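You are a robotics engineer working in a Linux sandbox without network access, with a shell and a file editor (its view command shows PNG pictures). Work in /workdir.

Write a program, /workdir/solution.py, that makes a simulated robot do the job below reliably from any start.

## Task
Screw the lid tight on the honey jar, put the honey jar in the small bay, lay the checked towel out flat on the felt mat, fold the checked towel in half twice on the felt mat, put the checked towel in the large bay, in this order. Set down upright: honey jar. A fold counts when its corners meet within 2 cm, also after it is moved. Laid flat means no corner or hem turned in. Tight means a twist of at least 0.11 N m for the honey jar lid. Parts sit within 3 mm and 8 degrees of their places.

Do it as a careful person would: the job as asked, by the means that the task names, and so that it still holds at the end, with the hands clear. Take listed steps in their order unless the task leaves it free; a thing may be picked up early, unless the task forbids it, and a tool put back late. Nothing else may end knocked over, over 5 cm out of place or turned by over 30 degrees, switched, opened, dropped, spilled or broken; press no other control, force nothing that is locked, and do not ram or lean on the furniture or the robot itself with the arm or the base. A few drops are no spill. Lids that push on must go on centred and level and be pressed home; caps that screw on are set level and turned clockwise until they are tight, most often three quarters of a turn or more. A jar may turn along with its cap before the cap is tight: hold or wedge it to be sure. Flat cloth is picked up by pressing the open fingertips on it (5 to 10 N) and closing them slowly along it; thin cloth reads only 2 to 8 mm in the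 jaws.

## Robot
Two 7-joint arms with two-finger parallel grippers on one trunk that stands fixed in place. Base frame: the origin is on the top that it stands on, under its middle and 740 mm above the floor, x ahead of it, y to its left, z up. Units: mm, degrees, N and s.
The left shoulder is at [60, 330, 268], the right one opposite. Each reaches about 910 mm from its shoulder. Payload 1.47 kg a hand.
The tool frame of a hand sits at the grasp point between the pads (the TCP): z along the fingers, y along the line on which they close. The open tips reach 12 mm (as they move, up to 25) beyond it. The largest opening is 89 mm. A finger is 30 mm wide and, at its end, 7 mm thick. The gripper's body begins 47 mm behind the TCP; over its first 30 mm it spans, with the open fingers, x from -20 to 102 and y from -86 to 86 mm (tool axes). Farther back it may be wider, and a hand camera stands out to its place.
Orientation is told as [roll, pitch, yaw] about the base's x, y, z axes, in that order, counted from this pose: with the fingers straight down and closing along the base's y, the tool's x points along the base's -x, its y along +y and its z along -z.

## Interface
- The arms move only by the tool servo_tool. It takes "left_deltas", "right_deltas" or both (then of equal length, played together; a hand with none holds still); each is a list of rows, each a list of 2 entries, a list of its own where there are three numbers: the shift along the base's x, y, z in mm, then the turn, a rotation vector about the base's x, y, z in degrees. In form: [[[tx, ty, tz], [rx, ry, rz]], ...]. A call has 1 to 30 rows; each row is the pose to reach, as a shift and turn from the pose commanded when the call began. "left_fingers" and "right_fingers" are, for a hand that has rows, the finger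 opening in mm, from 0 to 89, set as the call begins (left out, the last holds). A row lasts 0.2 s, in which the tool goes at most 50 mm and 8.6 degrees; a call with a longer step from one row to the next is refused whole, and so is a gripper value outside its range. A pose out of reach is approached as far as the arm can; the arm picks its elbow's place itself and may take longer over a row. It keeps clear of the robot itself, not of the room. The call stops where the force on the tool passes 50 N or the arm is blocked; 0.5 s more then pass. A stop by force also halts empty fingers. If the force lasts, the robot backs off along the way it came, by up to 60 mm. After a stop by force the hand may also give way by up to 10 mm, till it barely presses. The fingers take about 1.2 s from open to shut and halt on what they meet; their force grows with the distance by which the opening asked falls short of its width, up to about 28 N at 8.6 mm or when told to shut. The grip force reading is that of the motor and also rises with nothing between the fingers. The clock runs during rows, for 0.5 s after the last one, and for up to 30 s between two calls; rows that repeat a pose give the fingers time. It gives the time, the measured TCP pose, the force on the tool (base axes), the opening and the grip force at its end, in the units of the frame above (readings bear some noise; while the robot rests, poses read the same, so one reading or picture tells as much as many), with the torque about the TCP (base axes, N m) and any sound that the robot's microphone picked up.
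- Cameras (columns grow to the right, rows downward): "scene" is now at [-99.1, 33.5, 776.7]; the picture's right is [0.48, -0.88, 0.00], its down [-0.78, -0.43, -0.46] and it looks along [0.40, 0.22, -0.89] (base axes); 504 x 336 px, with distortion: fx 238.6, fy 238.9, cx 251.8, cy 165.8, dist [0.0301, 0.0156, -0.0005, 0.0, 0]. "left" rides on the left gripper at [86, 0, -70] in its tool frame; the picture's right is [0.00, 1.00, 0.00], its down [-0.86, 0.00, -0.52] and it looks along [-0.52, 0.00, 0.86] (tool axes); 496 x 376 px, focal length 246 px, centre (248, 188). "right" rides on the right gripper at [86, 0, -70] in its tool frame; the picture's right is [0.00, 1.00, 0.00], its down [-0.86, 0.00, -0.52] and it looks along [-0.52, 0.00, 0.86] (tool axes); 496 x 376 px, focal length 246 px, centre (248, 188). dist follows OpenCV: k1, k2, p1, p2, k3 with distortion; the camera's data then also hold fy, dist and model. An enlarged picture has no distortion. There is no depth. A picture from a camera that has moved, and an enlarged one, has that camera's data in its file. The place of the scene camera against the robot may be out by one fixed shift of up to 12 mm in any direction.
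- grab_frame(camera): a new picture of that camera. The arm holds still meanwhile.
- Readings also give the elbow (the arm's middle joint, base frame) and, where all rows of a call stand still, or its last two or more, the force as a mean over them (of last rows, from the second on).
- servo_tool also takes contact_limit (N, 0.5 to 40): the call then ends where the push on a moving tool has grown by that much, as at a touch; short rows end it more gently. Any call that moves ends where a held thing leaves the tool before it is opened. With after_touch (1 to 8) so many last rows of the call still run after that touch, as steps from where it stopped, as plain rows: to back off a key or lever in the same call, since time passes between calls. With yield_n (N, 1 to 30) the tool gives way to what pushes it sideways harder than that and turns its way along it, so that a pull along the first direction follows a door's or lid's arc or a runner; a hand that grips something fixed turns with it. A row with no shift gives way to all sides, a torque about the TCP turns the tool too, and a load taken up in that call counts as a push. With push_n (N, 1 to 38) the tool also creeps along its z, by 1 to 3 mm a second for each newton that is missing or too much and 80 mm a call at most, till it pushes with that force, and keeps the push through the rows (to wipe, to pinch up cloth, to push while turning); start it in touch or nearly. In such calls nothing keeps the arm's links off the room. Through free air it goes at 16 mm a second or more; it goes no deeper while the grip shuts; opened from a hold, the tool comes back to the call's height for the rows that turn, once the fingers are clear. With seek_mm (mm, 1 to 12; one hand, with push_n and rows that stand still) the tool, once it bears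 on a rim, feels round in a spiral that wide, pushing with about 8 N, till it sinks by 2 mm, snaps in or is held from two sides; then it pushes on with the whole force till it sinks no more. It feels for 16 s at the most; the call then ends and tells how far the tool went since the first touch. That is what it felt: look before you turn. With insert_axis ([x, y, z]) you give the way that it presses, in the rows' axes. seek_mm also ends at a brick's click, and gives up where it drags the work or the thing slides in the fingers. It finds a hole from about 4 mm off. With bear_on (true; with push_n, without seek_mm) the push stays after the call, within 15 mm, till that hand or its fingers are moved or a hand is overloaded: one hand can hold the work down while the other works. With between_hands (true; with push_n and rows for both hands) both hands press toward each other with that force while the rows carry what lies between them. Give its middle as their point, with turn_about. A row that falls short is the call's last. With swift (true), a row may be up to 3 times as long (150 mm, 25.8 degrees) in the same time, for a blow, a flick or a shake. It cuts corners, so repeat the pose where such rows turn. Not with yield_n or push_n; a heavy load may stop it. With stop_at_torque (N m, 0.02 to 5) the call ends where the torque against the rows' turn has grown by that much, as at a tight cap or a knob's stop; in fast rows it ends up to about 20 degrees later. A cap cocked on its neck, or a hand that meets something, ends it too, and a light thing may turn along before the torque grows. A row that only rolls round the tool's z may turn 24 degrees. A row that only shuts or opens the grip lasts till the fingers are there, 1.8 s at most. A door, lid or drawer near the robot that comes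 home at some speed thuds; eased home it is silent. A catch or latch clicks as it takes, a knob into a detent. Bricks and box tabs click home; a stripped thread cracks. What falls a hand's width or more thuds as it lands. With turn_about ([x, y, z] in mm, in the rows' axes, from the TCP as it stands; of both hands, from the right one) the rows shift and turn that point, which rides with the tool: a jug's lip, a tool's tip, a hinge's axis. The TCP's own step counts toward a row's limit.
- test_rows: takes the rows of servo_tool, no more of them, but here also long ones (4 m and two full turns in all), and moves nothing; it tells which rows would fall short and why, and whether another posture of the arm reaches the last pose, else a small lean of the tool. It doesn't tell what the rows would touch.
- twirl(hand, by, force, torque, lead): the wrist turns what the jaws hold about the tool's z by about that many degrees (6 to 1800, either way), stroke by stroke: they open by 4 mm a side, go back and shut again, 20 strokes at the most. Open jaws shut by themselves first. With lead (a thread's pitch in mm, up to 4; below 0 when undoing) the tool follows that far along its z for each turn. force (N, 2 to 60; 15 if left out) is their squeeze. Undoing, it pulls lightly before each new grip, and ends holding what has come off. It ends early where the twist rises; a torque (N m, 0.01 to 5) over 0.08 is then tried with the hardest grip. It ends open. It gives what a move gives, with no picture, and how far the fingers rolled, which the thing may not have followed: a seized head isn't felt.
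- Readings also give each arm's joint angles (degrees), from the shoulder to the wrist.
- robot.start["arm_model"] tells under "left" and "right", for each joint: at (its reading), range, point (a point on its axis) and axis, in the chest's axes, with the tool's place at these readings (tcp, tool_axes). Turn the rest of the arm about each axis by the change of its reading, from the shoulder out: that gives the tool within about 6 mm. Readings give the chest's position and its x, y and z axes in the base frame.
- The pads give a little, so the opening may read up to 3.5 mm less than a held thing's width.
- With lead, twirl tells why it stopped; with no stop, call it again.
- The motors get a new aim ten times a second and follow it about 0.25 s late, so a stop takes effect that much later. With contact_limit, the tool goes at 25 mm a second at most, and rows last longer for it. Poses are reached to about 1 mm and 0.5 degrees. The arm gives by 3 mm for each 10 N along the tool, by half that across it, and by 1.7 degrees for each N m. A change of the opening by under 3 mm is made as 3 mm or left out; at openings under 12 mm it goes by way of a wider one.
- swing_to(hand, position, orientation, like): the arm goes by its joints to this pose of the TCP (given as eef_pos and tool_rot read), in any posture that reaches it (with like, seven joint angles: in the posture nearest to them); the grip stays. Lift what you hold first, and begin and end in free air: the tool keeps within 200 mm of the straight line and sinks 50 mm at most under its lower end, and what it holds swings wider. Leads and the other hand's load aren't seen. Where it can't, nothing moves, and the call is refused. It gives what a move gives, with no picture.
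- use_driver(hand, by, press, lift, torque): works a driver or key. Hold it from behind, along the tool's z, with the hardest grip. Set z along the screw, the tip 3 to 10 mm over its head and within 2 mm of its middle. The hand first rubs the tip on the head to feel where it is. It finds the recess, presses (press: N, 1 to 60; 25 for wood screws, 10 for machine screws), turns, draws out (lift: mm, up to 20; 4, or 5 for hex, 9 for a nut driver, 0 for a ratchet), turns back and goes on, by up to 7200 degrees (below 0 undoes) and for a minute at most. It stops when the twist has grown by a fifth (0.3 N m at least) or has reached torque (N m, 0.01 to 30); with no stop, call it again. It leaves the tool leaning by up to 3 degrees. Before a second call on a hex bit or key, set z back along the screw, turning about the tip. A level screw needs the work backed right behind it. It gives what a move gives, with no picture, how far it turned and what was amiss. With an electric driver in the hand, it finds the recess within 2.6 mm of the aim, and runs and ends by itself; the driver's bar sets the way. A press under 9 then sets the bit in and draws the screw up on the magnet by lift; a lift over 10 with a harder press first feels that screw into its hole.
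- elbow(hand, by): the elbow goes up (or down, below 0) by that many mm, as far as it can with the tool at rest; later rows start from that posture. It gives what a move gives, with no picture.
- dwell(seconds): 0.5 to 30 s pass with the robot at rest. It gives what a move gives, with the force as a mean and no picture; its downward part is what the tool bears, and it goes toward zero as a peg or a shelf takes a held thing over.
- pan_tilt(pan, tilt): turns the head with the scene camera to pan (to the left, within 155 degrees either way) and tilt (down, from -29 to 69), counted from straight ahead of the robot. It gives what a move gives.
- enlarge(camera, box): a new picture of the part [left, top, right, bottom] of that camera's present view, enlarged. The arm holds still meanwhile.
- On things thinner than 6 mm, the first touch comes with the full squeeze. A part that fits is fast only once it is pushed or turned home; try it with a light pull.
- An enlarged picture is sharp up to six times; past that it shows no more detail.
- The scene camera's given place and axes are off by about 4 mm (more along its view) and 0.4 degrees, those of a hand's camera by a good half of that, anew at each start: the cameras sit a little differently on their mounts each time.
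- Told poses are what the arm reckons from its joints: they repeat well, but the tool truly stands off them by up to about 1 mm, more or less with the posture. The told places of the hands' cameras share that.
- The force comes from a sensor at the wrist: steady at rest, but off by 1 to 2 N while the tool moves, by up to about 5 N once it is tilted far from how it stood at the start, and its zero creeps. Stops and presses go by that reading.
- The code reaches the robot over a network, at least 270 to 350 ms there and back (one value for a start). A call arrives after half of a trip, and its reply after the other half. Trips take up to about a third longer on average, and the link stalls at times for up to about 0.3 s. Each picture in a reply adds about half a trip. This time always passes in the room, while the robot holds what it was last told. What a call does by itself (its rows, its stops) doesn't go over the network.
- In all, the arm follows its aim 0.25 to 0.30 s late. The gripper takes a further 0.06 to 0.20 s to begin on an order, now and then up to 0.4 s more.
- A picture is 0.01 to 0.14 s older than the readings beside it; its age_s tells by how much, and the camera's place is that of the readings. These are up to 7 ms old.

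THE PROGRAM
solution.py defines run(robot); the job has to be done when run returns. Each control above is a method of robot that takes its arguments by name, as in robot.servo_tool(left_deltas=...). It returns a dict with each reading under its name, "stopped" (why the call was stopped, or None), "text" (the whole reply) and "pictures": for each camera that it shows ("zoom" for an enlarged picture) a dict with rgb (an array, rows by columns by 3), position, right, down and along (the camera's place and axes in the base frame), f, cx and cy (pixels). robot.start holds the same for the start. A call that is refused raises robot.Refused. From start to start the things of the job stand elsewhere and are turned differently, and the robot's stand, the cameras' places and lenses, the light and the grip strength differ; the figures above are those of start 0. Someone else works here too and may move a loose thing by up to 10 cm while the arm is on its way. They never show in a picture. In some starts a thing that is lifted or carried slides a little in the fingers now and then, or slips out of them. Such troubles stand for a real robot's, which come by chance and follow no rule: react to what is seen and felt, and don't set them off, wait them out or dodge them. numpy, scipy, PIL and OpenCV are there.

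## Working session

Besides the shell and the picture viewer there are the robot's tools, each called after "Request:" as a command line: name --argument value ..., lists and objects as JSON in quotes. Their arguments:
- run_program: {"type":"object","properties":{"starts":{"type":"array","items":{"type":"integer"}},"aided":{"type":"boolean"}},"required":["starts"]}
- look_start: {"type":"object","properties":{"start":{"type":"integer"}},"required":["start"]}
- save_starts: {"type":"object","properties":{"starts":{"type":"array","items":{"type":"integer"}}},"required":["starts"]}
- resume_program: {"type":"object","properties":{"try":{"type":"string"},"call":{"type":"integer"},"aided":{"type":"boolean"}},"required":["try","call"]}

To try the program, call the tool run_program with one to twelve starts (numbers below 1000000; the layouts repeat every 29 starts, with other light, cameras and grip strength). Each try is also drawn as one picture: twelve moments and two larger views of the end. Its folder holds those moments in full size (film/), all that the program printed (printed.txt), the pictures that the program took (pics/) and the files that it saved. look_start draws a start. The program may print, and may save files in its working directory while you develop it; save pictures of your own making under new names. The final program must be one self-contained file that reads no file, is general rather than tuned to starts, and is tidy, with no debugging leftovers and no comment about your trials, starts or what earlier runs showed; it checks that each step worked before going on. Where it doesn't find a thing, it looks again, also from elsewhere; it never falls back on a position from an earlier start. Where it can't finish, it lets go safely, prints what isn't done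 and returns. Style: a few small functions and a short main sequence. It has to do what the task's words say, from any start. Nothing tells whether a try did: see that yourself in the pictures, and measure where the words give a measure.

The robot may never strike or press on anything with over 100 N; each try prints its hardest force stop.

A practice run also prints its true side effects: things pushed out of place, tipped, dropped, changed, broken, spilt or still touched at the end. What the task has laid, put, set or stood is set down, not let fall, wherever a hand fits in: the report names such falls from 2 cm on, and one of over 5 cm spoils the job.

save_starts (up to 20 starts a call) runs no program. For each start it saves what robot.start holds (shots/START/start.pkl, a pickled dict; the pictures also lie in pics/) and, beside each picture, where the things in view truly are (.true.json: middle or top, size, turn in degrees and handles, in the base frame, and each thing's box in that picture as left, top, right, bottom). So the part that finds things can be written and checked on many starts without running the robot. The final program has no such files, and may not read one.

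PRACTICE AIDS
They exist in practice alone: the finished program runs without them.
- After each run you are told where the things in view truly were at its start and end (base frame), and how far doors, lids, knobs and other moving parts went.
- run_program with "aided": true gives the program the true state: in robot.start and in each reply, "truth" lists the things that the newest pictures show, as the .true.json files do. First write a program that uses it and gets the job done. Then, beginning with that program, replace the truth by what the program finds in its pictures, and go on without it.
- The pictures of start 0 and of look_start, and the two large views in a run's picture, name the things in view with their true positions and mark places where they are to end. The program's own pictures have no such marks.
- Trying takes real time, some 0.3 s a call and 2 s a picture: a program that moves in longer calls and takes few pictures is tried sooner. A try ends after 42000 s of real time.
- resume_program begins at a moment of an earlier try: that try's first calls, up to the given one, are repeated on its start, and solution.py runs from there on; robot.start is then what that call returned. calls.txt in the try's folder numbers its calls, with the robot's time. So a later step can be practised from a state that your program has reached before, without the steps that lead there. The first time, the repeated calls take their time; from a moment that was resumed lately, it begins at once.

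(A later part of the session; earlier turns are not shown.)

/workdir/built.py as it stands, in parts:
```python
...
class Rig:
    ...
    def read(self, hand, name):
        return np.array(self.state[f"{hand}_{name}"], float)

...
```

```bash
cd /workdir && cat src/d_jar.py; cat dev.py; cat tmp/batch.py; cat tmp/batch.json; cat tmp/fake.py; cat tmp/ed.py; cat tmp/f3.py; cat tmp/lg.sh
```

```text
# ---------------------------------------------------------------- the jar

LID_LOOSE, LID_TIGHT = 67.0, 64.0
TWIST_WANTED = 0.15
JAR_VIEWPOINTS = [(420, -230, 330, 190), (400, -360, 330, 150), (330, -80, 330, 220), (430, 0, 330, 180)]


def locate(rig, hand, name, finder, near=None, turn=180):
    """Find the thing, and hover over it until it is seen right under the hand."""
    for first in range(6):
        if near is None:
            viewpoints = np.roll(JAR_VIEWPOINTS, -(first // 2), axis=0)
            near = search(rig, hand, name, lambda picture: finder(picture, (310, -200), 290), viewpoints)
        seen = finder(look(rig, hand, near, CLEAR_HEIGHT, bearing(hand, near) + turn), near, 110)
        if seen is not None and np.linalg.norm(seen[:2] - near[:2]) < 20:
            return seen
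        near = seen
    raise Trouble(f"the {name} was not found from close by")


def lid_on_jar(picture, near, half):
    return find_lid(picture, near, half, [LID_ON_JAR])


def holds_jar(rig, hand):
    return 44 < rig.width(hand) < 56


def check_holds(rig, hand, name):
    if not holds_jar(rig, hand):
        raise Trouble(f"the {name} is not in the {hand} hand")


def grasp(rig, hand, name, xy, top, tips):
    """Take a round thing from above, with the finger ends at the given height."""
    pose = reach(hand, [*xy[:2], tips + FINGER_REACH], rig.pose(hand)[5])
    rig.go(hand, tips_at(pose, xy[:2], top + 12), fingers=72)
    low = tips_at(pose, xy[:2], tips)
    if lower(rig, hand, low, 6) > low[2] + 4:
        raise Trouble(f"the fingers landed on something at the {name}")
    rig.grip([hand], 0)
    check_holds(rig, hand, name)
    rig.taken[hand] = rig.pose(hand)
    return rig.pose(hand)


def set_down(rig, hand, name, pose):
    """Lower the held thing to about this pose, and let go once it stands."""
    rig.go(hand, placed(pose, z=pose[2] + 18))
    check_holds(rig, hand, name)
    lower(rig, hand, placed(pose, z=pose[2] - 10), 2.5)
    open_up(rig, hand)


def open_up(rig, hand):
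    rig.grip([hand], 70)
    rig.taken.pop(hand, None)
    withdraw(rig, hand)


def clear_spots(mat):
    """Places beside the mat that suit both arms, the best first."""
    edge = mat.at(0, -MAT_SIZE[1] / 2)[1]
    return [np.array([x, min(edge - 45, -130) - y]) for y in (0, 70, 140) for x in (350, 385, 315)]


def make_room(rig, table, lid):
    """Find the open jar, and see that the hand can stand upright over it and get at the lid."""
    finder = lambda picture, near, half: find_jar(picture, near, half, lid)
    jar = locate(rig, "right", "jar", finder)
    if radius("right", jar) > 255 and np.linalg.norm(jar - lid[:2]) > 125:
        return jar
    spot = max(clear_spots(table.mat), key=lambda spot: min(np.linalg.norm(spot - lid[:2]), 140))
    start = grasp(rig, "right", "jar", jar, JAR_HEIGHT, 22)
    end = placed(start, start[:2] + spot - jar)
    rig.go("right", placed(start, z=start[2] + 25), rest=1)
    rig.go("right", placed(end, z=end[2] + 25), step=30)
    set_down(rig, "right", "jar", end)
    return spot


def aim_lid(rig, held, lid, jar):
    """Carry the lid to the jar, and tell where exactly the jar stands."""
    for _ in range(4):
        shift = np.append(jar - lid[:2] - 25 * tool_axes(held)[:2, 0], 130)
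        rig.go("right", held + np.append(shift, [0, 0, 0]))
        check_holds(rig, "right", "lid")
        seen = find_jar(rig.picture("right"), jar, 130, lid + shift)
        if seen is None:
            break
        if np.linalg.norm(seen - jar) < 20:
            return seen
        jar = seen
    raise Trouble("the jar was not where it had been")


def seat_lid(rig, seat):
    """Lower the lid on the neck and feel for the place where it sinks; tell whether it did."""
    rig.go("right", placed(seat, z=seat[2] + 18))
    if lower(rig, "right", placed(seat, z=seat[2] - 3), 2.5) > seat[2] + 0.5:
        rig.grip(["right"], 0, rows=3, push_n=6, seek_mm=5, insert_axis=[0, 0, -1])
    check_holds(rig, "right", "lid")
    return -7 < rig.pose("right")[2] - seat[2] < 0.7


def put_lid_on(rig, table):
    """Lay the lid on the jar, unless it is there already, and tell where the jar stands."""
    lid = locate(rig, "right", "lid", find_lid)
    if lid[2] == LID_ON_JAR:
        return lid[:2]
    jar = make_room(rig, table, lid)
    lid = locate(rig, "right", "lid", lambda *view: find_lid(*view, [LID_HEIGHT]), lid)
    held = grasp(rig, "right", "lid", lid, LID_HEIGHT, 1.5)
    rig.go("right", placed(held, held[:2] + 30 * direction(bearing("right", held)), held[2] + 100))
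    for _ in range(3):
        jar = aim_lid(rig, held, lid, jar)
        if seat_lid(rig, placed(held, held[:2] + jar - lid[:2], held[2] + LID_LOOSE - LID_HEIGHT)):
            open_up(rig, "right")
            return jar
        withdraw(rig, "right")
    raise Trouble("the lid did not sink on the neck")


def run_lid_down(rig, jar):
    """Turn the lid down its thread and lift the jar by it."""
    lid = locate(rig, "right", "lid on the jar", lid_on_jar, jar, turn=335)
    empty = rig.read("right", "force")[2]
    grasp(rig, "right", "lid", lid, LID_LOOSE, LID_LOOSE - LID_HEIGHT + 1)
    rig.grip(["right"], 0, rows=2, push_n=4)
    for _ in range(2):
        rig.call("servo_tool", right_deltas=[[[0, 0, 0], [0, 0, -14 * row]] for row in range(1, 11)], push_n=4)
    standing = rig.taken["right"] = rig.pose("right") * [1, 1, 1, 0, 0, 1]
    rig.go("right", placed(standing, z=standing[2] + 10), rest=3)
    if empty - rig.read("right", "force")[2] < 1.1:
        raise Trouble("the lid did not take the thread")
    return standing


def twist(rig):
    rig.grip(["right"], 0, rows=4)
    return rig.read("right", "ft_torque")[2]


def turn_lid_tight(rig):
    """Turn the lid of the jar that the left hand holds until the wrist feels enough twist."""
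    check_holds(rig, "left", "jar")
    slack = twist(rig)
    for _ in range(24):
        if rig.read("right", "joint angles")[6] > 152:
            rig.grip(["right"], 66)
            rig.go("right", rig.pose("right") + [0, 0, 0, 0, 0, 80])
            rig.grip(["right"], 0)
        rig.call("servo_tool", right_deltas=[[[0, 0, -0.03 * row], [0, 0, -3 * row]] for row in range(1, 7)],
                 stop_at_torque=0.13)
        if abs(twist(rig) - slack) > TWIST_WANTED:
            return
    raise Trouble("the lid did not get tight")


def close_jar(rig, table):
    """Screw the lid on with the right hand while the left holds the jar, and tell where it stands."""
    park(rig, "left")
    standing = run_lid_down(rig, put_lid_on(rig, table))
    spot = clear_spots(table.mat)[0]
    rig.go("right", placed(standing, z=105), placed(standing, spot, 105), placed(standing, spot, 205), step=30)
    check_holds(rig, "right", "jar")
    side = np.array([*spot, 150, -89.8, 0, 270])
    beside = placed(side, spot + [0, 120], 210)
    rig.swing("left", beside, like=[35, 10, 0, 145, 115, 79, 23])
    side[5] = beside[5] = yaw_along([0, 1], rig.pose("left")[5])
    try:
        rig.go("left", placed(side, spot + [0, 60]), side, fingers=80)
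        rig.grip(["left"], 0)
        turn_lid_tight(rig)
    finally:
        rig.grip(["left"], 80)
        rig.go("left", placed(side, spot + [0, 60]), beside)
    set_down(rig, "right", "jar", placed(rig.pose("right") * [1, 1, 1, 0, 0, 1], z=standing[2]))
    return spot


def stow_jar(rig, table, jar):
    """Stand the closed jar in the small bay."""
    park(rig, "right")
    tray = table.tray = locate_tray(rig, table.tray.centre)
    bay = tray.at(SMALL_BAY, 0)
    lid = locate(rig, "left", "jar", lid_on_jar, jar)
    start = grasp(rig, "left", "jar", lid, LID_TIGHT, 24)
    end = np.array([*bay, start[2] + TRAY_FLOOR, *start[3:5], yaw_along(tray.axes[0], 180)])
    height = start[2] + 95
    rig.go("left", placed(start, z=height), rest=1)
    rig.go("left", placed(end, [400, (lid[1] + bay[1]) / 2], height), placed(end, z=height), step=35, rest=1)
    rig.go("left", placed(end, z=end[2] + TRAY_HEIGHT + 5))
    if lower(rig, "left", placed(end, z=end[2] + 18), 3) > end[2] + 22:
        raise Trouble("the jar met something above the bay")
    set_down(rig, "left", "jar", end)
    if lid_match(look(rig, "left", bay, CLEAR_HEIGHT + 20, end[5]), bay, 20, LID_TIGHT + TRAY_FLOOR)[0] < 0.45:
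        raise Trouble("the jar is not seen standing in the small bay")
"""development harness: builds the program from src/ and logs every call"""
import sys, glob, time, json, numpy as np, cv2, os
np.set_printoptions(precision=1,suppress=True,linewidth=200)
def build(files=None):
    files=files or sorted(glob.glob('/workdir/src/*.py'))
    return '\n\n'.join(open(f).read().strip('\n')+'\n' for f in files)
def load():
    import types
    src=build();open('built.py','w').write(src)
    m=types.ModuleType('built');exec(compile(src,os.path.abspath('built.py'),'exec'),m.__dict__);return m
class Late(Exception):pass
class Spy:
    def __init__(s,robot,limit=1e9):
        s.limit=limit
        s.r=robot;s.start=robot.start;s.Refused=robot.Refused;s.f=open('log.txt','w');s.n=0;s.t0=time.time();s.truth={};s.last={}
        s.note(robot.start);s.s=dict(robot.start)
    def note(s,o):
        for t in o.get('truth',[]): s.truth[t['name']]=t
    def log(s,*a): print(*a,file=s.f,flush=True)
    def __getattr__(s,name):
        def f(**k):
            s.n+=1
            if time.time()-s.t0>s.limit:raise Late()
            fr=sys._getframe(1);who=[]
            while fr and len(who)<2:
                if fr.f_code.co_name not in('call','move','go','grip','swing','picture','f','<lambda>'):who.append(fr.f_code.co_name)
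                fr=fr.f_back
            try:o=getattr(s.r,name)(**k)
            except s.Refused as e:
                s.log(s.n,name,who,'REFUSED',e,{a:b for a,b in k.items() if 'deltas' not in a});raise
            s.note(o);s.s.update(o)
            hs=[h for h in('left','right') if h+'_deltas' in k or k.get('hand')==h]
            opt=' '.join(f'{a}={b}' for a,b in k.items() if a not in('left_deltas','right_deltas','position','orientation','like','hand'))
            s.log(f"#{s.n} t={s.s.get('time',0):.1f} r={time.time()-s.t0:.0f} {name} {'<'.join(who)} {opt}")
            if name!='test_rows':
              for h in hs:
                g=lambda n:np.array(o[h+'_'+n])
                s.log(f"      {h[0]} {g('eef_pos')} {g('tool_rot').round().astype(int)} F{g('force')} T{o[h+'_ft_torque']} w={o[h+'_gripper_width']}/{o[h+'_grasp_force']} el{g('elbow').round().astype(int)} j7={int(g('joint angles')[6])}")
            for l in o['text'].split('\n'):
                if not l.startswith(('time','left_','right_','chest','head pan','taken','left joints','right joints','stops so')) and 'f, cx' not in l and 'changed by as much' not in l: s.log('      !',l)
            for n,t in s.truth.items():
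                if n=='checked towel': d=f"{np.array(t['own_corners']).astype(int).tolist()} open={t['lies_open']} top={t['top_z']:.0f}"
                else: d=f"{np.array(t.get('centre',t.get('top'))).astype(int).tolist()} yaw={t['yaw']:.0f} tilt={t.get('tilt')}"
                if s.last.get(n)!=d and n!='candle': s.log('      *',n,d)
                s.last[n]=d
            for c,p in o.get('pictures',{}).items():
                os.makedirs('my',exist_ok=True)
                cv2.imwrite(f'my/{s.n:03d}_{c}.png',p['rgb'][...,::-1])
                json.dump({**{a:(b.tolist() if hasattr(b,'tolist') else b) for a,b in p.items() if a!='rgb'},'truth':s.truth,'who':who,'state':{a:b for a,b in s.s.items() if a.startswith(('left_','right_'))}},open(f'my/{s.n:03d}_{c}.json','w'))
            return o
        return f
import sys,os,traceback,time;sys.path.insert(0,'/workdir');sys.path.insert(0,'/workdir/tmp')
import dev, numpy as np, json
def run(robot):
    cfg=json.load(open('/workdir/tmp/batch.json'))
    M=dev.load();spy=dev.Spy(robot,limit=cfg['minutes']*60);rig=M.Rig(spy)
    M.print=lambda *a:(print(*a) if str(a[0]).startswith(('TROUBLE','DONE')) else None,spy.log('>>>',*a))
    M.VARIANT.update(cfg['variants'].get(os.getcwd().split('start')[-1],{}));M.print('VARIANT',M.VARIANT)
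    def attempt(n,step,*a):
        try:return M.keep_trying(rig,n,step,*a)
        except M.Trouble as t:M.print('TROUBLE',t,[f.name for f in traceback.extract_tb(t.__traceback__)][2:])
    try:
        table=M.survey(rig)
        if cfg.get('jar'):
            jar=attempt(3,M.close_jar,table)
            if jar is not None:attempt(2,M.stow_jar,table,jar)
        attempt(cfg.get('tries',1),M.fold_and_stow,table)
        M.print('DONE')
    except dev.Late:M.print('TROUBLE late')
{"minutes": 66, "variants": {"33": {"slack": 60, "short": 55, "high": 20, "lag": 30, "spare": 4, "openings": [36, 46, 56], "raise": 52}, "39": {"slack": 60, "short": 70, "high": 35, "lag": 45, "spare": 4, "openings": [36, 46, 56], "raise": 52}, "44": {"slack": 60, "short": 85, "high": 60, "lag": 60, "spare": 4, "openings": [36, 46, 56], "raise": 52}, "49": {"slack": 60, "short": 55, "high": 35, "lag": 30, "spare": 8, "openings": [36, 46, 56], "raise": 52}, "31": {"slack": 60, "short": 70, "high": 60, "lag": 60, "spare": 8, "openings": [36, 46, 56], "raise": 52}, "38": {"slack": 60, "short": 45, "high": 20, "lag": 30, "spare": 8, "openings": [36, 46, 56], "raise": 52}, "4": {"slack": 60, "short": 70, "high": 20, "lag": 45, "spare": 4, "openings": [36, 46, 56], "raise": 52}, "10": {"slack": 60, "short": 60, "high": 45, "lag": 45, "spare": 8, "openings": [36, 46, 56], "raise": 52}, "15": {"slack": 60, "short": 100, "high": 70, "lag": 70, "spare": 4, "openings": [36, 46, 56], "raise": 52}, "20": {"slack": 60, "short": 70, "high": 35, "lag": 30, "spare": 8, "openings": [36, 46, 56], "raise": 52}, "2": {"slack": 60, "short": 55, "high": 60, "lag": 45, "spare": 4, "openings": [36, 46, 56], "raise": 52}, "9": {"slack": 60, "short": 85, "high": 35, "lag": 60, "spare": 8, "openings": [36, 46, 56], "raise":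 52}}, "tries": 2}# dry run with a kinematic stand-in, to catch plain coding errors
import sys,os,pickle;sys.path.insert(0,'/workdir');os.chdir('/workdir/tmp')
import dev,numpy as np,vis,glob
from scipy.spatial.transform import Rotation as R
M=dev.load()
class B(M.Box):
    def __init__(s,c,size): s.centre=np.array(c,float);s.size=np.array(size,float);s.axes=np.eye(2)
class Fake:
    class Refused(Exception):pass
    def __init__(s):
        s.start=pickle.load(open('/workdir/shots/0/start.pkl','rb'));s.s={k:v for k,v in s.start.items() if k.startswith(('left','right'))};s.t=0;s.w=50;s.tq=0;s.n=0
    def setp(s,h,p,r):
        s.s[h+'_eef_pos']=list(p);s.s[h+'_tool_rot']=list(r.as_euler('xyz',degrees=True))
    def out(s): s.n+=1;return {**s.s,'stopped':None,'text':'','time':s.t}
    def servo_tool(s,**k):
        for h in M.HANDS:
            rows=k.get(h+'_deltas')
            if not rows: continue
            assert len(rows)<=30
            P=np.array([[0,0,0]]+[r[0] for r in rows]);Q=R.from_rotvec([[0,0,0]]+[r[1] for r in rows],degrees=True)
            assert np.linalg.norm(np.diff(P,axis=0),axis=1).max()<=50
            d=np.degrees((Q[1:]*Q[:-1].inv()).magnitude()).max();assert d<=8.6 or 'push_n' in k,d
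            s.setp(h,np.add(s.s[h+'_eef_pos'],rows[-1][0]),Q[-1]*R.from_euler('xyz',s.s[h+'_tool_rot'],degrees=True))
            j=list(s.s[h+'_joint angles']);j[6]+=M.SIDE[h]*sum((Q[i+1]*Q[i].inv()).as_rotvec(degrees=True)[2] for i in range(len(rows)));s.s[h+'_joint angles']=j
            if h+'_fingers' in k: s.s[h+'_gripper_width']=k[h+'_fingers'] or s.w
            if 'push_n' in k: s.s[h+'_force']=[0,0,-2.2]
            if 'stop_at_torque' in k: s.s[h+'_ft_torque']=[0,0,.2]
        s.t+=len(k.get('left_deltas') or k['right_deltas'])*.2+.9
        return s.out()
    def swing_to(s,hand,position,orientation,like):
        s.setp(hand,position,R.from_euler('xyz',orientation,degrees=True));s.s[hand+'_joint angles']=like;s.t+=3.5;return s.out()
    def grab_frame(s,camera): return {'pictures':{camera:None}}
import warnings;warnings.simplefilter('ignore')
f=Fake();rig=M.Rig(f);MAT=np.array(eval(os.environ.get('MAT','265,110')));mat=B(MAT,(410,550));tray=B(MAT+[10,425],(400,244))
M.find_mat=lambda p:mat;M.find_tray=lambda p:tray
M.find_lid=lambda p,near,half,levels=(12,):np.array([200.,-200,levels[0]]) if half>200 else np.array([*near[:2],levels[0]],float)
M.cloth_ahead=lambda *a:3.
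M.lid_match=lambda *a:(.8,None)
M.find_jar=lambda p,near,half,lid=None:np.array([230.,-300]) if half>200 else np.array(near[:2],float)
def rect(c,a,b): 
    k=np.array([[a,b],[a,-b],[-a,-b],[-a,b],[a,b]])/2+c;return np.vstack([np.linspace(k[i],k[i+1],200)[:-1] for i in range(4)])
S={'o':rect([310,70],300,450)}
M.find_towel=lambda p,tray,near,half:S['o']
M.Rig.picture=lambda s,h:None;M.Rig.overview=lambda s:None
M.upper_flap=lambda p,o:('right',np.array([480.,-90]))
def see_tip(rig,hand,tray,near,toward):
    M.look(rig,hand,near,220);return rect(near-np.where(toward>=0,1,-1)*[100,100],200,200)
M.see_tip=see_tip
M.View=lambda *a:type('V',(),{'rgb':np.zeros((3,3,3))})
M.Rig.picture=lambda s,h:{'rgb':np.ones((3,3,3))}
Fake.dwell=lambda s,**k:s.out()
M.find_towel=lambda p,tray,near,half,z=0:S['o']
if __name__=='__main__':
    M.VARIANT.update(eval(os.environ.get('V','{}')))
    f.w=50;S['o']=rect(MAT+[45,-40],333,460)
    table=M.survey(rig);jar=M.close_jar(rig,table);M.stow_jar(rig,table,jar);print(f.t,f.n);f.w=4
    corners=M.spread(rig,table);print(f.t)
    M.find_brink=lambda p,near:near[0]
    Rm=np.array([M.OUTWARD,M.ALONG]);sr=M.see_right_corner
    def src(p,t,due):S['o']=rect([0,0],170,235)@Rm+due-82*M.OUTWARD+115*M.ALONG;M.VARIANT['slack']=99;return due
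    M.see_right_corner=src;M.find_in_bay=lambda *a:S['o']
    if 'v' in sys.argv:
        old=f.servo_tool;import kin;CH={h:kin.Chain(f.start,h) for h in M.HANDS};Q={};PT={}
        def st(**k):
            r=old(**k);rig.state.update(r);out=[]
            for h in M.HANDS:
                if h+'_deltas' in k:
                    p=rig.pose(h);a=M.bearing(h,p);q,e=CH[h].ik(p[:3],M.tool_axes(p),Q.get(h,np.array([-M.SIDE[h]*a,0,0,130,0,60,M.SIDE[h]*(p[5]-a-180)])),w3=.01);Q[h]=q;PT[h]=np.vstack([CH[h].fk(q)[2][[3,5,6]],p[:3]])
                    out.append(f"{h[0]}{p.round().astype(int)}q{q.round().astype(int)}e{e:.0f}")
            line=lambda P:np.vstack([np.linspace(P[i],P[i+1],12) for i in range(3)])
            d=np.linalg.norm(line(PT['left'])[:24,None]-line(PT['right'])[None],axis=-1).min() if len(PT)==2 else 0
            print(round(f.t),*out,'d%.0f'%d);return r
        f.servo_tool=st
    M.clamp_packet(rig,table,M.fold_across(rig,table,M.fold_lengthwise(rig,table,corners)));M.lay_in_bay(rig,table.tray);print(f.t,f.n);M.let_go(rig)
import re
def sub(p,a,b):
    p='/workdir/src/'+p;s=open(p).read();assert a in s,(p,a);open(p,'w').write(s.replace(a,b,1))
def func(p,name,new):
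    p='/workdir/src/'+p;s=open(p).read();m=re.search(r'def %s\(.*?(?=\n\n\n|\Z)'%name,s,flags=re.S);assert m,name
    open(p,'w').write(s[:m.start()]+new.strip('\n')+('\n' if m.end()==len(s) else '')+s[m.end():])
import os,sys,re,json,numpy as np,glob
run=sys.argv[1];only=sys.argv[2:]
def calls_of(d):
    calls=[];C=None;top=''
    for l in open(d+'/log.txt'):
        if l.startswith('#'):calls.append(dict(h=l,C=C,w={},notes=[],top=top))
        elif '* checked towel' in l:C=calls[-1]['C']=np.array(json.loads(l.split('checked towel')[1].split(' open')[0]));top=calls[-1]['top']=l.split('top=')[1].strip()
        elif re.match(r' +[lr] \[',l):calls[-1]['w'][l.split()[0]]=(re.search(r'w=([\d.]+)',l)[1],np.array(re.search(r'\[([^]]*)\]',l)[1].split(),float).round().astype(int).tolist())
        elif l.startswith('>>>') and calls:calls[-1]['notes'].append(l[4:].strip()[:70])
        elif l.startswith('      ! stopped'):calls[-1]['notes'].append(l.strip()[:50])
    return calls
if __name__=='__main__':
  for d in sorted(glob.glob(f'/workdir/runs/{run}_start*')):
    if only and d.split('start')[-1] not in only:continue
    calls=calls_of(d)
    i=[k for k,c in enumerate(calls) if 'release<fold_lengthwise' in c['h']]
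    if not i:continue
    C0=calls[i[0]]['C'];order=sorted(range(4),key=lambda k:(-(C0[k,1]>C0[:,1].mean()).astype(int),-C0[k,2]))
    print('==',d.split('start')[-1],[l for l in open(d+'/log.txt') if 'VARIANT' in l][0][12:].strip())
    last=None
    for c in calls[i[0]-1:i[0]+int(os.environ.get('N',34))]:
        X=c['C'][order].tolist()
        if X!=last or c['notes']:print(c['h'].split()[0],c['h'].split()[4][:9],str(X).replace(' ',''),c['top'],str(c['w']).replace(' ','').replace("'",''),*c['notes'])
        last=X
#!/bin/bash
# lg.sh run start from to : compact log
awk -v a=$3 -v b=$4 '/^#/{n=substr($1,2)+0} n>=a&&n<=b' /workdir/runs/$1_start$2/log.txt | grep -v "bay\|felt mat\|gift tray\|candle" | sed -E 's/ el\[[^]]*\]//; s/ T\[[^]]*\]//; s/ r=[0-9]+//; s/servo_tool //; s/checked towel //; s/; the commanded.*//; s/_fingers//g; s/, /,/g' | tr -s ' ' | tr '\n' ' ' | sed 's/#/\n#/g'; echo
```

```bash
cd /workdir && cat > tmp/flat.py <<'E'
import glob,re,json,numpy as np,sys
for d in sorted(glob.glob('/workdir/runs/06[0-9]_start*')):
    try: L=open(d+'/log.txt').read().split('\n')
    except: continue
    last='';h=''
    for l in L:
        if l.startswith('#'):h=l.split()[0]
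        if '* checked towel' in l:last=l.split('checked towel')[1]
        if l.startswith('>>> flat'):
            print(d.split('/')[-1].replace('start',''),h,re.sub(r' +',' ',l[9:]),last.replace(' ',''))
E
python3 tmp/flat.py | cut -c1-190
```

```text
064_30 #142 1.039 [ 7.2 11.8 6.4 4. ] [2.1 3.8 1. 2.3] [[466,294,4],[458,-162,4],[135,-155,4],[139,295,6]]open=1.0top=10
064_32 #214 1.043 [ 5.6 13.3 5.4 6.7] [2.8 3.6 0.7 5.4] [[516,346,4],[512,-108,4],[185,-106,4],[189,347,4]]open=1.0top=12
064_36 #147 1.05 [ 4. 9.2 9.7 10.9] [0.8 3.4 2.3 2. ] [[462,296,4],[464,-155,10],[139,-161,4],[136,295,4]]open=1.0top=10
064_37 #178 1.036 [3.4 3.9 6.5 7.8] [2.1 1.6 2.9 3.4] [[462,300,8],[464,-152,4],[137,-158,4],[139,294,5]]open=1.0top=9
064_37 #318 1.005 [ 9. 7.1 -0.1 -1. ] [4.9 2.1 3.3 7.8] [[130,-148,7],[136,292,4],[461,290,4],[442,-162,4]]open=0.97top=13
064_38 #171 1.023 [1.8 6.2 7.2 2.4] [4.1 0.7 7.4 6.4] [[191,-111,4],[183,337,4],[494,355,5],[518,-97,5]]open=0.99top=12
064_39 #168 1.02 [ 5.8 8.3 4.5 -0.5] [3.9 3.4 3.6 2.7] [[463,289,4],[449,-158,10],[131,-151,7],[139,297,4]]open=0.99top=11
064_42 #148 1.028 [ 5.9 13.2 3.2 3.8] [3.7 3. 1.2 4.2] [[458,298,5],[463,-154,7],[144,-156,16],[136,288,5]]open=0.99top=16
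064_43 #169 1.027 [ 3.6 11.4 9. 3.8] [2.3 4.6 5.5 3.5] [[187,-105,5],[183,340,4],[507,356,4],[513,-96,4]]open=0.99top=16
064_44 #174 1.032 [4.5 5.7 5.8 6.7] [1. 1.7 1.6 1.1] [[183,-104,8],[194,345,15],[510,355,4],[510,-100,4]]open=1.0top=15
064_46 #188 1.038 [9.6 7.6 2. 7.8] [0.7 2.5 5.3 4.7] [[478,287,6],[452,-166,5],[136,-149,4],[152,304,8]]open=1.0top=11
064_47 #250 1.038 [ 8. 12.3 5.5 10.4] [3.4 2.5 4.8 7. ] [[180,-103,5],[186,346,4],[512,344,4],[508,-109,4]]open=1.0top=10
065_30 #78 1.036 [ 9.3 12.8 12.3 4. ] [3.6 2.3 2.1 3.2] [[468,296,4],[459,-162,4],[136,-151,12],[140,296,6]]open=0.99top=14
065_32 #106 1.038 [1.2 5.8 3.3 8.5] [3.3 1.9 0.8 2.7] [[184,345,4],[186,-103,11],[511,-105,4],[507,343,15]]open=1.0top=15
065_36 #78 1.05 [ 8.2 10.9 5.1 11.6] [2.9 2.3 1.3 3.5] [[461,294,4],[462,-160,9],[137,-163,4],[136,293,4]]open=1.0top=10
065_39 #93 1.045 [ 3.2 16. 8.2 9.3] [3.2 4.3 1.1 1.8] [[463,295,7],[464,-159,6],[135,-157,6],[136,296,5]]open=1.0top=7
065_42 #145 1.035 [2.4 8.8 6.7 3.9] [0.2 2.4 3.7 3.5] [[133,297,8],[132,-151,4],[460,-158,4],[461,296,6]]open=1.0top=12
065_43 #95 1.044 [8.1 9.8 9.4 7.9] [4.7 1. 7.8 1.8] [[499,-122,10],[515,333,7],[189,347,5],[177,-106,4]]open=1.0top=10
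065_45 #136 1.015 [-9.3 16. 7.5 9.2] [ 5.8 4.5 5.1 13.7] [[423,298,23],[434,-149,2],[108,-150,4],[135,295,4]]open=0.97top=23
065_45 #185 1.04 [ 5.7 12.2 4.8 7.2] [ 1.2 4. 3.7 15.2] [[440,297,11],[439,-155,3],[112,-152,4],[115,298,4]]open=1.0top=11
065_46 #108 1.039 [ 3. 11.4 7.8 8.3] [4.5 1.9 7.9 1.8] [[133,294,4],[138,-152,4],[465,-151,4],[459,303,5]]open=0.99top=10
065_47 #108 1.04 [ 9.7 9.8 6. 14.1] [3. 0.3 5. 8.4] [[181,-106,4],[185,345,4],[511,348,4],[510,-106,4]]open=1.0top=9
065_49 #76 1.044 [-3.5 10. 11.2 11.4] [0.1 1.6 5. 1.4] [[185,294,4],[190,-156,10],[515,-159,4],[512,295,4]]open=1.0top=10
065_51 #76 1.04 [ 5.8 12.3 8.2 8.9] [2.7 3.1 3.1 2.9] [[512,449,4],[511,-7,7],[184,-6,4],[185,447,4]]open=1.0top=8
066_30 #76 1.038 [ 6.6 16.3 3. 10. ] [3.3 6.8 4.2 2.3] [[468,287,4],[449,-162,17],[135,-157,4],[141,296,7]]open=1.0top=17
066_31 #101 1.037 [ 5.2 13.6 4.2 7.3] [2.3 0.9 2.8 4.8] [[132,-151,8],[138,293,4],[462,301,4],[460,-156,6]]open=1.0top=12
066_32 #101 1.023 [ 4.1 10.1 6.9 -0.1] [1.9 1.3 1.3 5.4] [[183,346,4],[184,-93,13],[506,-109,4],[510,345,7]]open=0.98top=20
066_36 #78 1.049 [ 5.7 13.1 7.1 12.5] [3.5 2.7 3.5 0.9] [[463,297,4],[462,-155,10],[136,-160,4],[136,296,4]]open=1.0top=10
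066_39 #101 1.033 [ 4.9 13.7 -1.5 5.7] [5.1 0.8 1.1 2.7] [[464,297,4],[455,-157,12],[133,-151,9],[137,297,4]]open=1.0top=12
066_43 #125 1.045 [ 7.1 11.6 6.3 11.5] [4.2 2.4 4.6 3. ] [[186,-104,4],[188,345,4],[515,348,4],[512,-106,4]]open=1.0top=9
066_47 #94 1.04 [ 6.5 13. 9.4 5.2] [1.9 4.2 5.2 4.7] [[502,-114,4],[511,342,9],[186,351,4],[179,-102,4]]open=1.0top=9
066_49 #76 1.045 [ 0.2 13.2 14.2 13.4] [3.6 5.4 6.4 3. ] [[181,293,4],[192,-156,10],[514,-157,4],[508,296,4]]open=1.0top=10
066_50 #106 0.958 [ 3.1 7.6 -42.1 -5.8] [ 3.8 1.5 32.4 9.7] [[111,292,4],[140,-91,11],[426,-164,4],[434,289,1]]open=0.91top=34
066_50 #155 1.035 [ 1.9 11.3 2.1 2.5] [3.4 2.3 1.4 9.4] [[110,291,4],[109,-156,14],[432,-164,4],[437,291,3]]open=1.0top=14
066_51 #76 1.041 [ 5.5 12.2 8.7 4. ] [1.9 2.8 2.4 2.2] [[513,452,5],[512,-4,7],[185,-4,4],[185,448,4]]open=1.0top=8
066_52 #113 1.047 [ 6.3 15.4 13.3 11.6] [4. 2.1 5.8 3.2] [[130,395,8],[141,-54,4],[469,-50,4],[457,406,4]]open=0.99top=12
067_29 #87 1.032 [ 1.8 12.1 9.9 8.3] [6.2 3.2 6.7 1.5] [[138,396,4],[134,-54,4],[458,-56,5],[463,399,5]]open=1.0top=12
067_31 #129 1.038 [ 5.7 12. 5.5 3.8] [13.3 2.9 0.6 0.9] [[465,-156,4],[442,288,13],[130,292,5],[137,-158,4]]open=1.0top=13
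067_31 #178 1.039 [ 8.4 16.2 5.1 4. ] [13. 3.9 1.9 4.6] [[463,-157,4],[449,289,13],[134,291,4],[135,-154,4]]open=1.0top=15
067_31 #227 1.044 [11.4 15.9 4.7 5.8] [15.3 0.8 3. 2.3] [[462,-161,4],[451,285,14],[135,293,4],[133,-157,4]]open=1.0top=14
067_33 #94 1.042 [ 7.6 12.6 5.6 1.5] [4.7 4.7 0.8 3. ] [[510,-110,4],[518,341,4],[190,353,4],[187,-101,8]]open=1.0top=9
067_38 #123 1.044 [ 7.1 15.4 10.3 7.9] [2.7 6. 4. 0.8] [[515,-109,4],[515,346,6],[187,345,7],[188,-107,4]]open=1.0top=8
067_39 #103 1.042 [ 4.9 14.7 6.3 9.1] [5. 3. 3.5 1.6] [[459,296,4],[465,-158,5],[140,-158,6],[137,291,7]]open=1.0top=8
067_41 #129 1.043 [10.7 12.7 6.3 7. ] [13.8 3.3 3. 0.2] [[464,-161,4],[452,284,14],[136,295,8],[137,-155,4]]open=1.0top=14
067_41 #178 1.041 [10.4 14. 6.6 3.1] [12.9 1.4 3.1 1.7] [[463,-160,4],[451,286,14],[135,293,8],[135,-154,4]]open=1.0top=14
067_41 #227 1.043 [ 8.6 15. 5.4 4.4] [15. 1.5 2.3 1.5] [[460,-163,4],[452,282,14],[137,296,8],[133,-156,4]]open=1.0top=14
067_44 #146 1.037 [ 6.4 14.7 4.5 6.2] [7.6 3.4 3.3 3.2] [[512,-104,4],[511,348,4],[186,346,4],[186,-104,6]]open=1.0top=10
067_48 #95 1.043 [ 2. 12.7 8.5 5.8] [1.1 4.9 5.4 2.6] [[509,-107,5],[512,347,4],[184,346,7],[185,-105,5]]open=1.0top=8
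067_49 #108 1.046 [ 0.8 7.9 10.3 14.5] [1.6 0.7 5.7 4.1] [[183,295,4],[185,-157,7],[512,-158,4],[511,294,4]]open=1.0top=9
067_50 #106 1.043 [ 4. 10.8 7.1 14.6] [ 5.6 3.2 2.8 11.2] [[112,293,5],[116,-157,16],[434,-158,3],[433,298,1]]open=1.0top=16
067_50 #155 1.04 [ 2. 11. 9.2 9.8] [3.2 2.2 1.1 9.9] [[110,292,4],[114,-155,16],[435,-160,4],[437,296,2]]open=1.0top=16
067_51 #76 1.04 [ 2.2 11. 8.5 11.3] [1.9 3.4 4. 2.5] [[513,451,4],[513,-3,7],[186,-6,4],[186,449,4]]open=1.0top=8
067_54 #92 1.038 [11.1 14.9 11.7 3.9] [4.8 2.8 5.8 5.7] [[464,298,4],[467,-157,4],[139,-152,4],[138,298,5]]open=0.99top=10
068_29 #106 1.033 [2.2 3.2 7.4 8.4] [1.4 2.9 7.4 0.3] [[138,397,4],[135,-54,4],[458,-58,7],[463,396,4]]open=1.0top=9
068_31 #99 1.04 [ 7.8 14.7 8. 10.6] [4.9 0.5 7. 9.6] [[137,-151,6],[137,292,4],[457,304,4],[465,-153,5]]open=1.0top=9
068_33 #93 1.033 [10.3 11. 8.9 5.2] [7.7 1. 6.6 5. ] [[181,-99,5],[186,344,4],[511,350,6],[508,-104,4]]open=1.0top=10
068_38 #106 1.041 [15. 13.9 8.2 5.1] [3.3 3.6 0.7 5.2] [[514,-115,4],[524,341,4],[196,345,6],[189,-103,15]]open=1.0top=15
068_39 #101 1.033 [ 5.7 15.7 -1.6 8.1] [3.8 2.5 2.7 4.5] [[460,297,4],[451,-160,11],[133,-153,11],[135,296,4]]open=0.99top=13
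068_41 #129 1.023 [ 9.5 12.9 9.9 5.7] [14.9 2.8 7.6 1.7] [[462,-159,4],[443,283,24],[131,292,8],[134,-154,4]]open=0.99top=24
068_41 #138 1.024 [ 9.3 15.4 12.2 7.6] [9.3 4.1 7.4 2.2] [[462,-159,4],[450,291,21],[131,292,8],[134,-154,4]]open=0.99top=21
068_41 #147 1.023 [ 9.3 15.4 12.2 5.6] [8.4 4.2 7.3 1.9] [[462,-159,4],[450,291,21],[131,292,8],[134,-154,4]]open=0.99top=21
068_44 #93 1.023 [10.4 10.8 2.6 2.1] [3.9 2. 0.9 6.5] [[505,-113,4],[515,339,4],[188,349,4],[183,-100,11]]open=1.0top=12
068_45 #166 1.022 [-6.1 1.5 10.3 5.3] [1.7 4.9 7.3 5.9] [[141,296,4],[107,-149,4],[433,-154,4],[436,294,4]]open=0.98top=18
068_49 #76 1.039 [ 4.8 15.7 11.1 6.3] [3.4 5.5 8. 4.2] [[507,299,5],[514,-153,4],[186,-160,4],[185,289,4]]open=1.0top=7
068_51 #76 1.038 [ 5.2 13.4 10.6 7.9] [2.2 5.1 4.4 1.3] [[513,451,5],[512,-4,6],[186,-6,4],[185,447,4]]open=1.0top=7
068_54 #156 1.018 [ 9.9 -54.5 14.8 5.9] [1. 4.3 1.8 4. ] [[463,299,6],[406,-71,5],[136,-156,4],[136,297,6]]open=0.99top=21
069_2 #95 1.028 [ 6.2 12.8 1.9 3.6] [2.8 2.2 1. 7.3] [[135,-150,10],[141,294,4],[464,302,4],[460,-153,4]]open=0.99top=11
069_20 #76 1.042 [ 7.7 13.6 11.7 6.3] [4.1 4.1 6.7 5.2] [[512,294,4],[510,-157,4],[184,-161,4],[188,292,4]]open=1.0top=9
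069_31 #99 1.037 [6.1 7.8 8.1 9.8] [1.8 1.1 2.7 7.3] [[136,-149,13],[137,294,4],[461,298,4],[460,-155,7]]open=1.0top=13
069_33 #107 1.03 [10.1 10. 4.6 8.1] [2.9 0.5 7.9 8. ] [[190,-105,4],[182,337,6],[506,355,4],[516,-101,4]]open=0.99top=12
069_38 #106 1.042 [ 5.2 12.6 8.1 7.4] [2.1 4.4 3.7 2.1] [[515,-107,4],[514,346,9],[186,347,7],[187,-105,4]]open=1.0top=12
069_39 #129 1.037 [ 4. 10.5 8.8 4.8] [2.8 3. 4.2 1.2] [[134,293,5],[135,-153,4],[463,-159,4],[464,294,4]]open=1.0top=11
069_4 #101 1.032 [ 5.5 6.9 10.2 8.5] [ 2.9 1.5 11.1 5.6] [[186,-102,4],[190,345,4],[513,348,4],[510,-102,4]]open=0.99top=10
069_4 #150 1.037 [12.7 8.6 9.3 9.3] [3.4 1.6 5.8 8.3] [[186,-101,4],[186,345,4],[513,352,4],[512,-103,4]]open=1.0top=10
069_44 #100 1.021 [ 5.8 11.3 -1. 4. ] [ 1.4 0.5 2.9 10.1] [[180,-102,5],[185,342,5],[506,352,4],[508,-104,4]]open=0.98top=14
069_44 #149 1.031 [ 6.8 10.3 0.8 6.9] [2.1 1.4 2.3 6. ] [[183,-101,6],[191,347,5],[516,348,4],[511,-106,4]]open=1.0top=11
069_49 #143 1.046 [ 3.3 10.9 9.7 12.8] [2.4 3. 2.5 2.6] [[186,296,4],[186,-157,8],[511,-161,4],[514,292,4]]open=1.0top=10
069_9 #93 1.036 [11.9 9.6 5.7 7.3] [1.8 3.5 3.3 9.3] [[184,-102,5],[190,345,4],[513,355,4],[511,-98,10]]open=1.0top=10
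069_9 #142 1.039 [6.8 7.8 5.6 9.5] [ 0.4 1.4 3.9 10.1] [[185,-101,5],[192,346,4],[516,351,5],[512,-103,9]]open=0.99top=9
069_9 #191 1.042 [ 6.8 11.1 12. 10. ] [1.1 2.1 4.8 9.8] [[187,-102,6],[190,346,4],[513,353,4],[514,-103,8]]open=1.0top=9
069_9 #240 1.042 [10.6 8.4 6.1 10.9] [1.4 0.3 4.7 9.2] [[188,-102,5],[190,346,4],[514,354,5],[515,-100,8]]open=0.99top=8
```

```bash
cd /workdir && cat tmp/kin.py | head -50; cat tmp/pic.py; cat tmp/sol_exp.py; nproc
```

```text
import json,cv2,numpy as np,sys
sys.path.insert(0,'/workdir')
import dev
M=dev.load()
def pic(f):
    j=json.load(open(f.replace('.png','.json')));p={k:(np.array(v) if isinstance(v,list) else v) for k,v in j.items()}
    p['rgb']=cv2.imread(f)[...,::-1].copy()
    p['fingers']=[] if 'zoom' in f or 'scene' in f else [M.FINGER_IN_VIEW,M.FINGER_IN_VIEW*[-1,1]+[496,0]]
    return p
def box(c,size):return M.Box([np.array(c[:2])+np.array(size)/2*[a,b] for a in(1,-1) for b in(1,-1)])
def table(p):
    c=np.array(p['truth']['felt mat']['top'][:2]);return M.Table(box(c,M.MAT_SIZE),box(c+[10,425],M.TRAY_SIZE))
import glob,os,functools
@functools.lru_cache(None)
def _shift(d,hand):
    A=[]
    for f in sorted(glob.glob(d+f'/*_{hand}.png')):
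        p=pic(f)
        if p['state'][hand+'_gripper_width']>87.5:A.append(M.camera_shift(p))
        if len(A)==3:break
    return np.median(A,0) if A else np.zeros(3)
def cpic(f):
    p=pic(f);hand=f[:-4].split('_')[-1]
    if hand in('left','right') and not p.get('calibrated'):p['position']=p['position']+_shift(os.path.dirname(f),hand)@np.array([p['right'],p['down'],p['along']])
    return p
def find(pattern,who):
    return [f.replace('.json','.png') for f in sorted(glob.glob(pattern)) if who(json.load(open(f)).get('who',['','']))]
import sys,os,traceback,time;sys.path.insert(0,'/workdir');sys.path.insert(0,'/workdir/tmp')
import dev, numpy as np
def run(robot):
    M=dev.load();spy=dev.Spy(robot);rig=M.Rig(spy)
    M.print=lambda *a:(print(*a),spy.log('>>>',*a))
    print(time.strftime('%T'))
    import exp3
    try:exp3.go(M,rig,spy)
    except M.Trouble as t:M.print('TROUBLE',t,[f.name for f in traceback.extract_tb(t.__traceback__)][1:])
    print(time.strftime('%T'))
2cat: tmp/kin.py: No such file or directory
```

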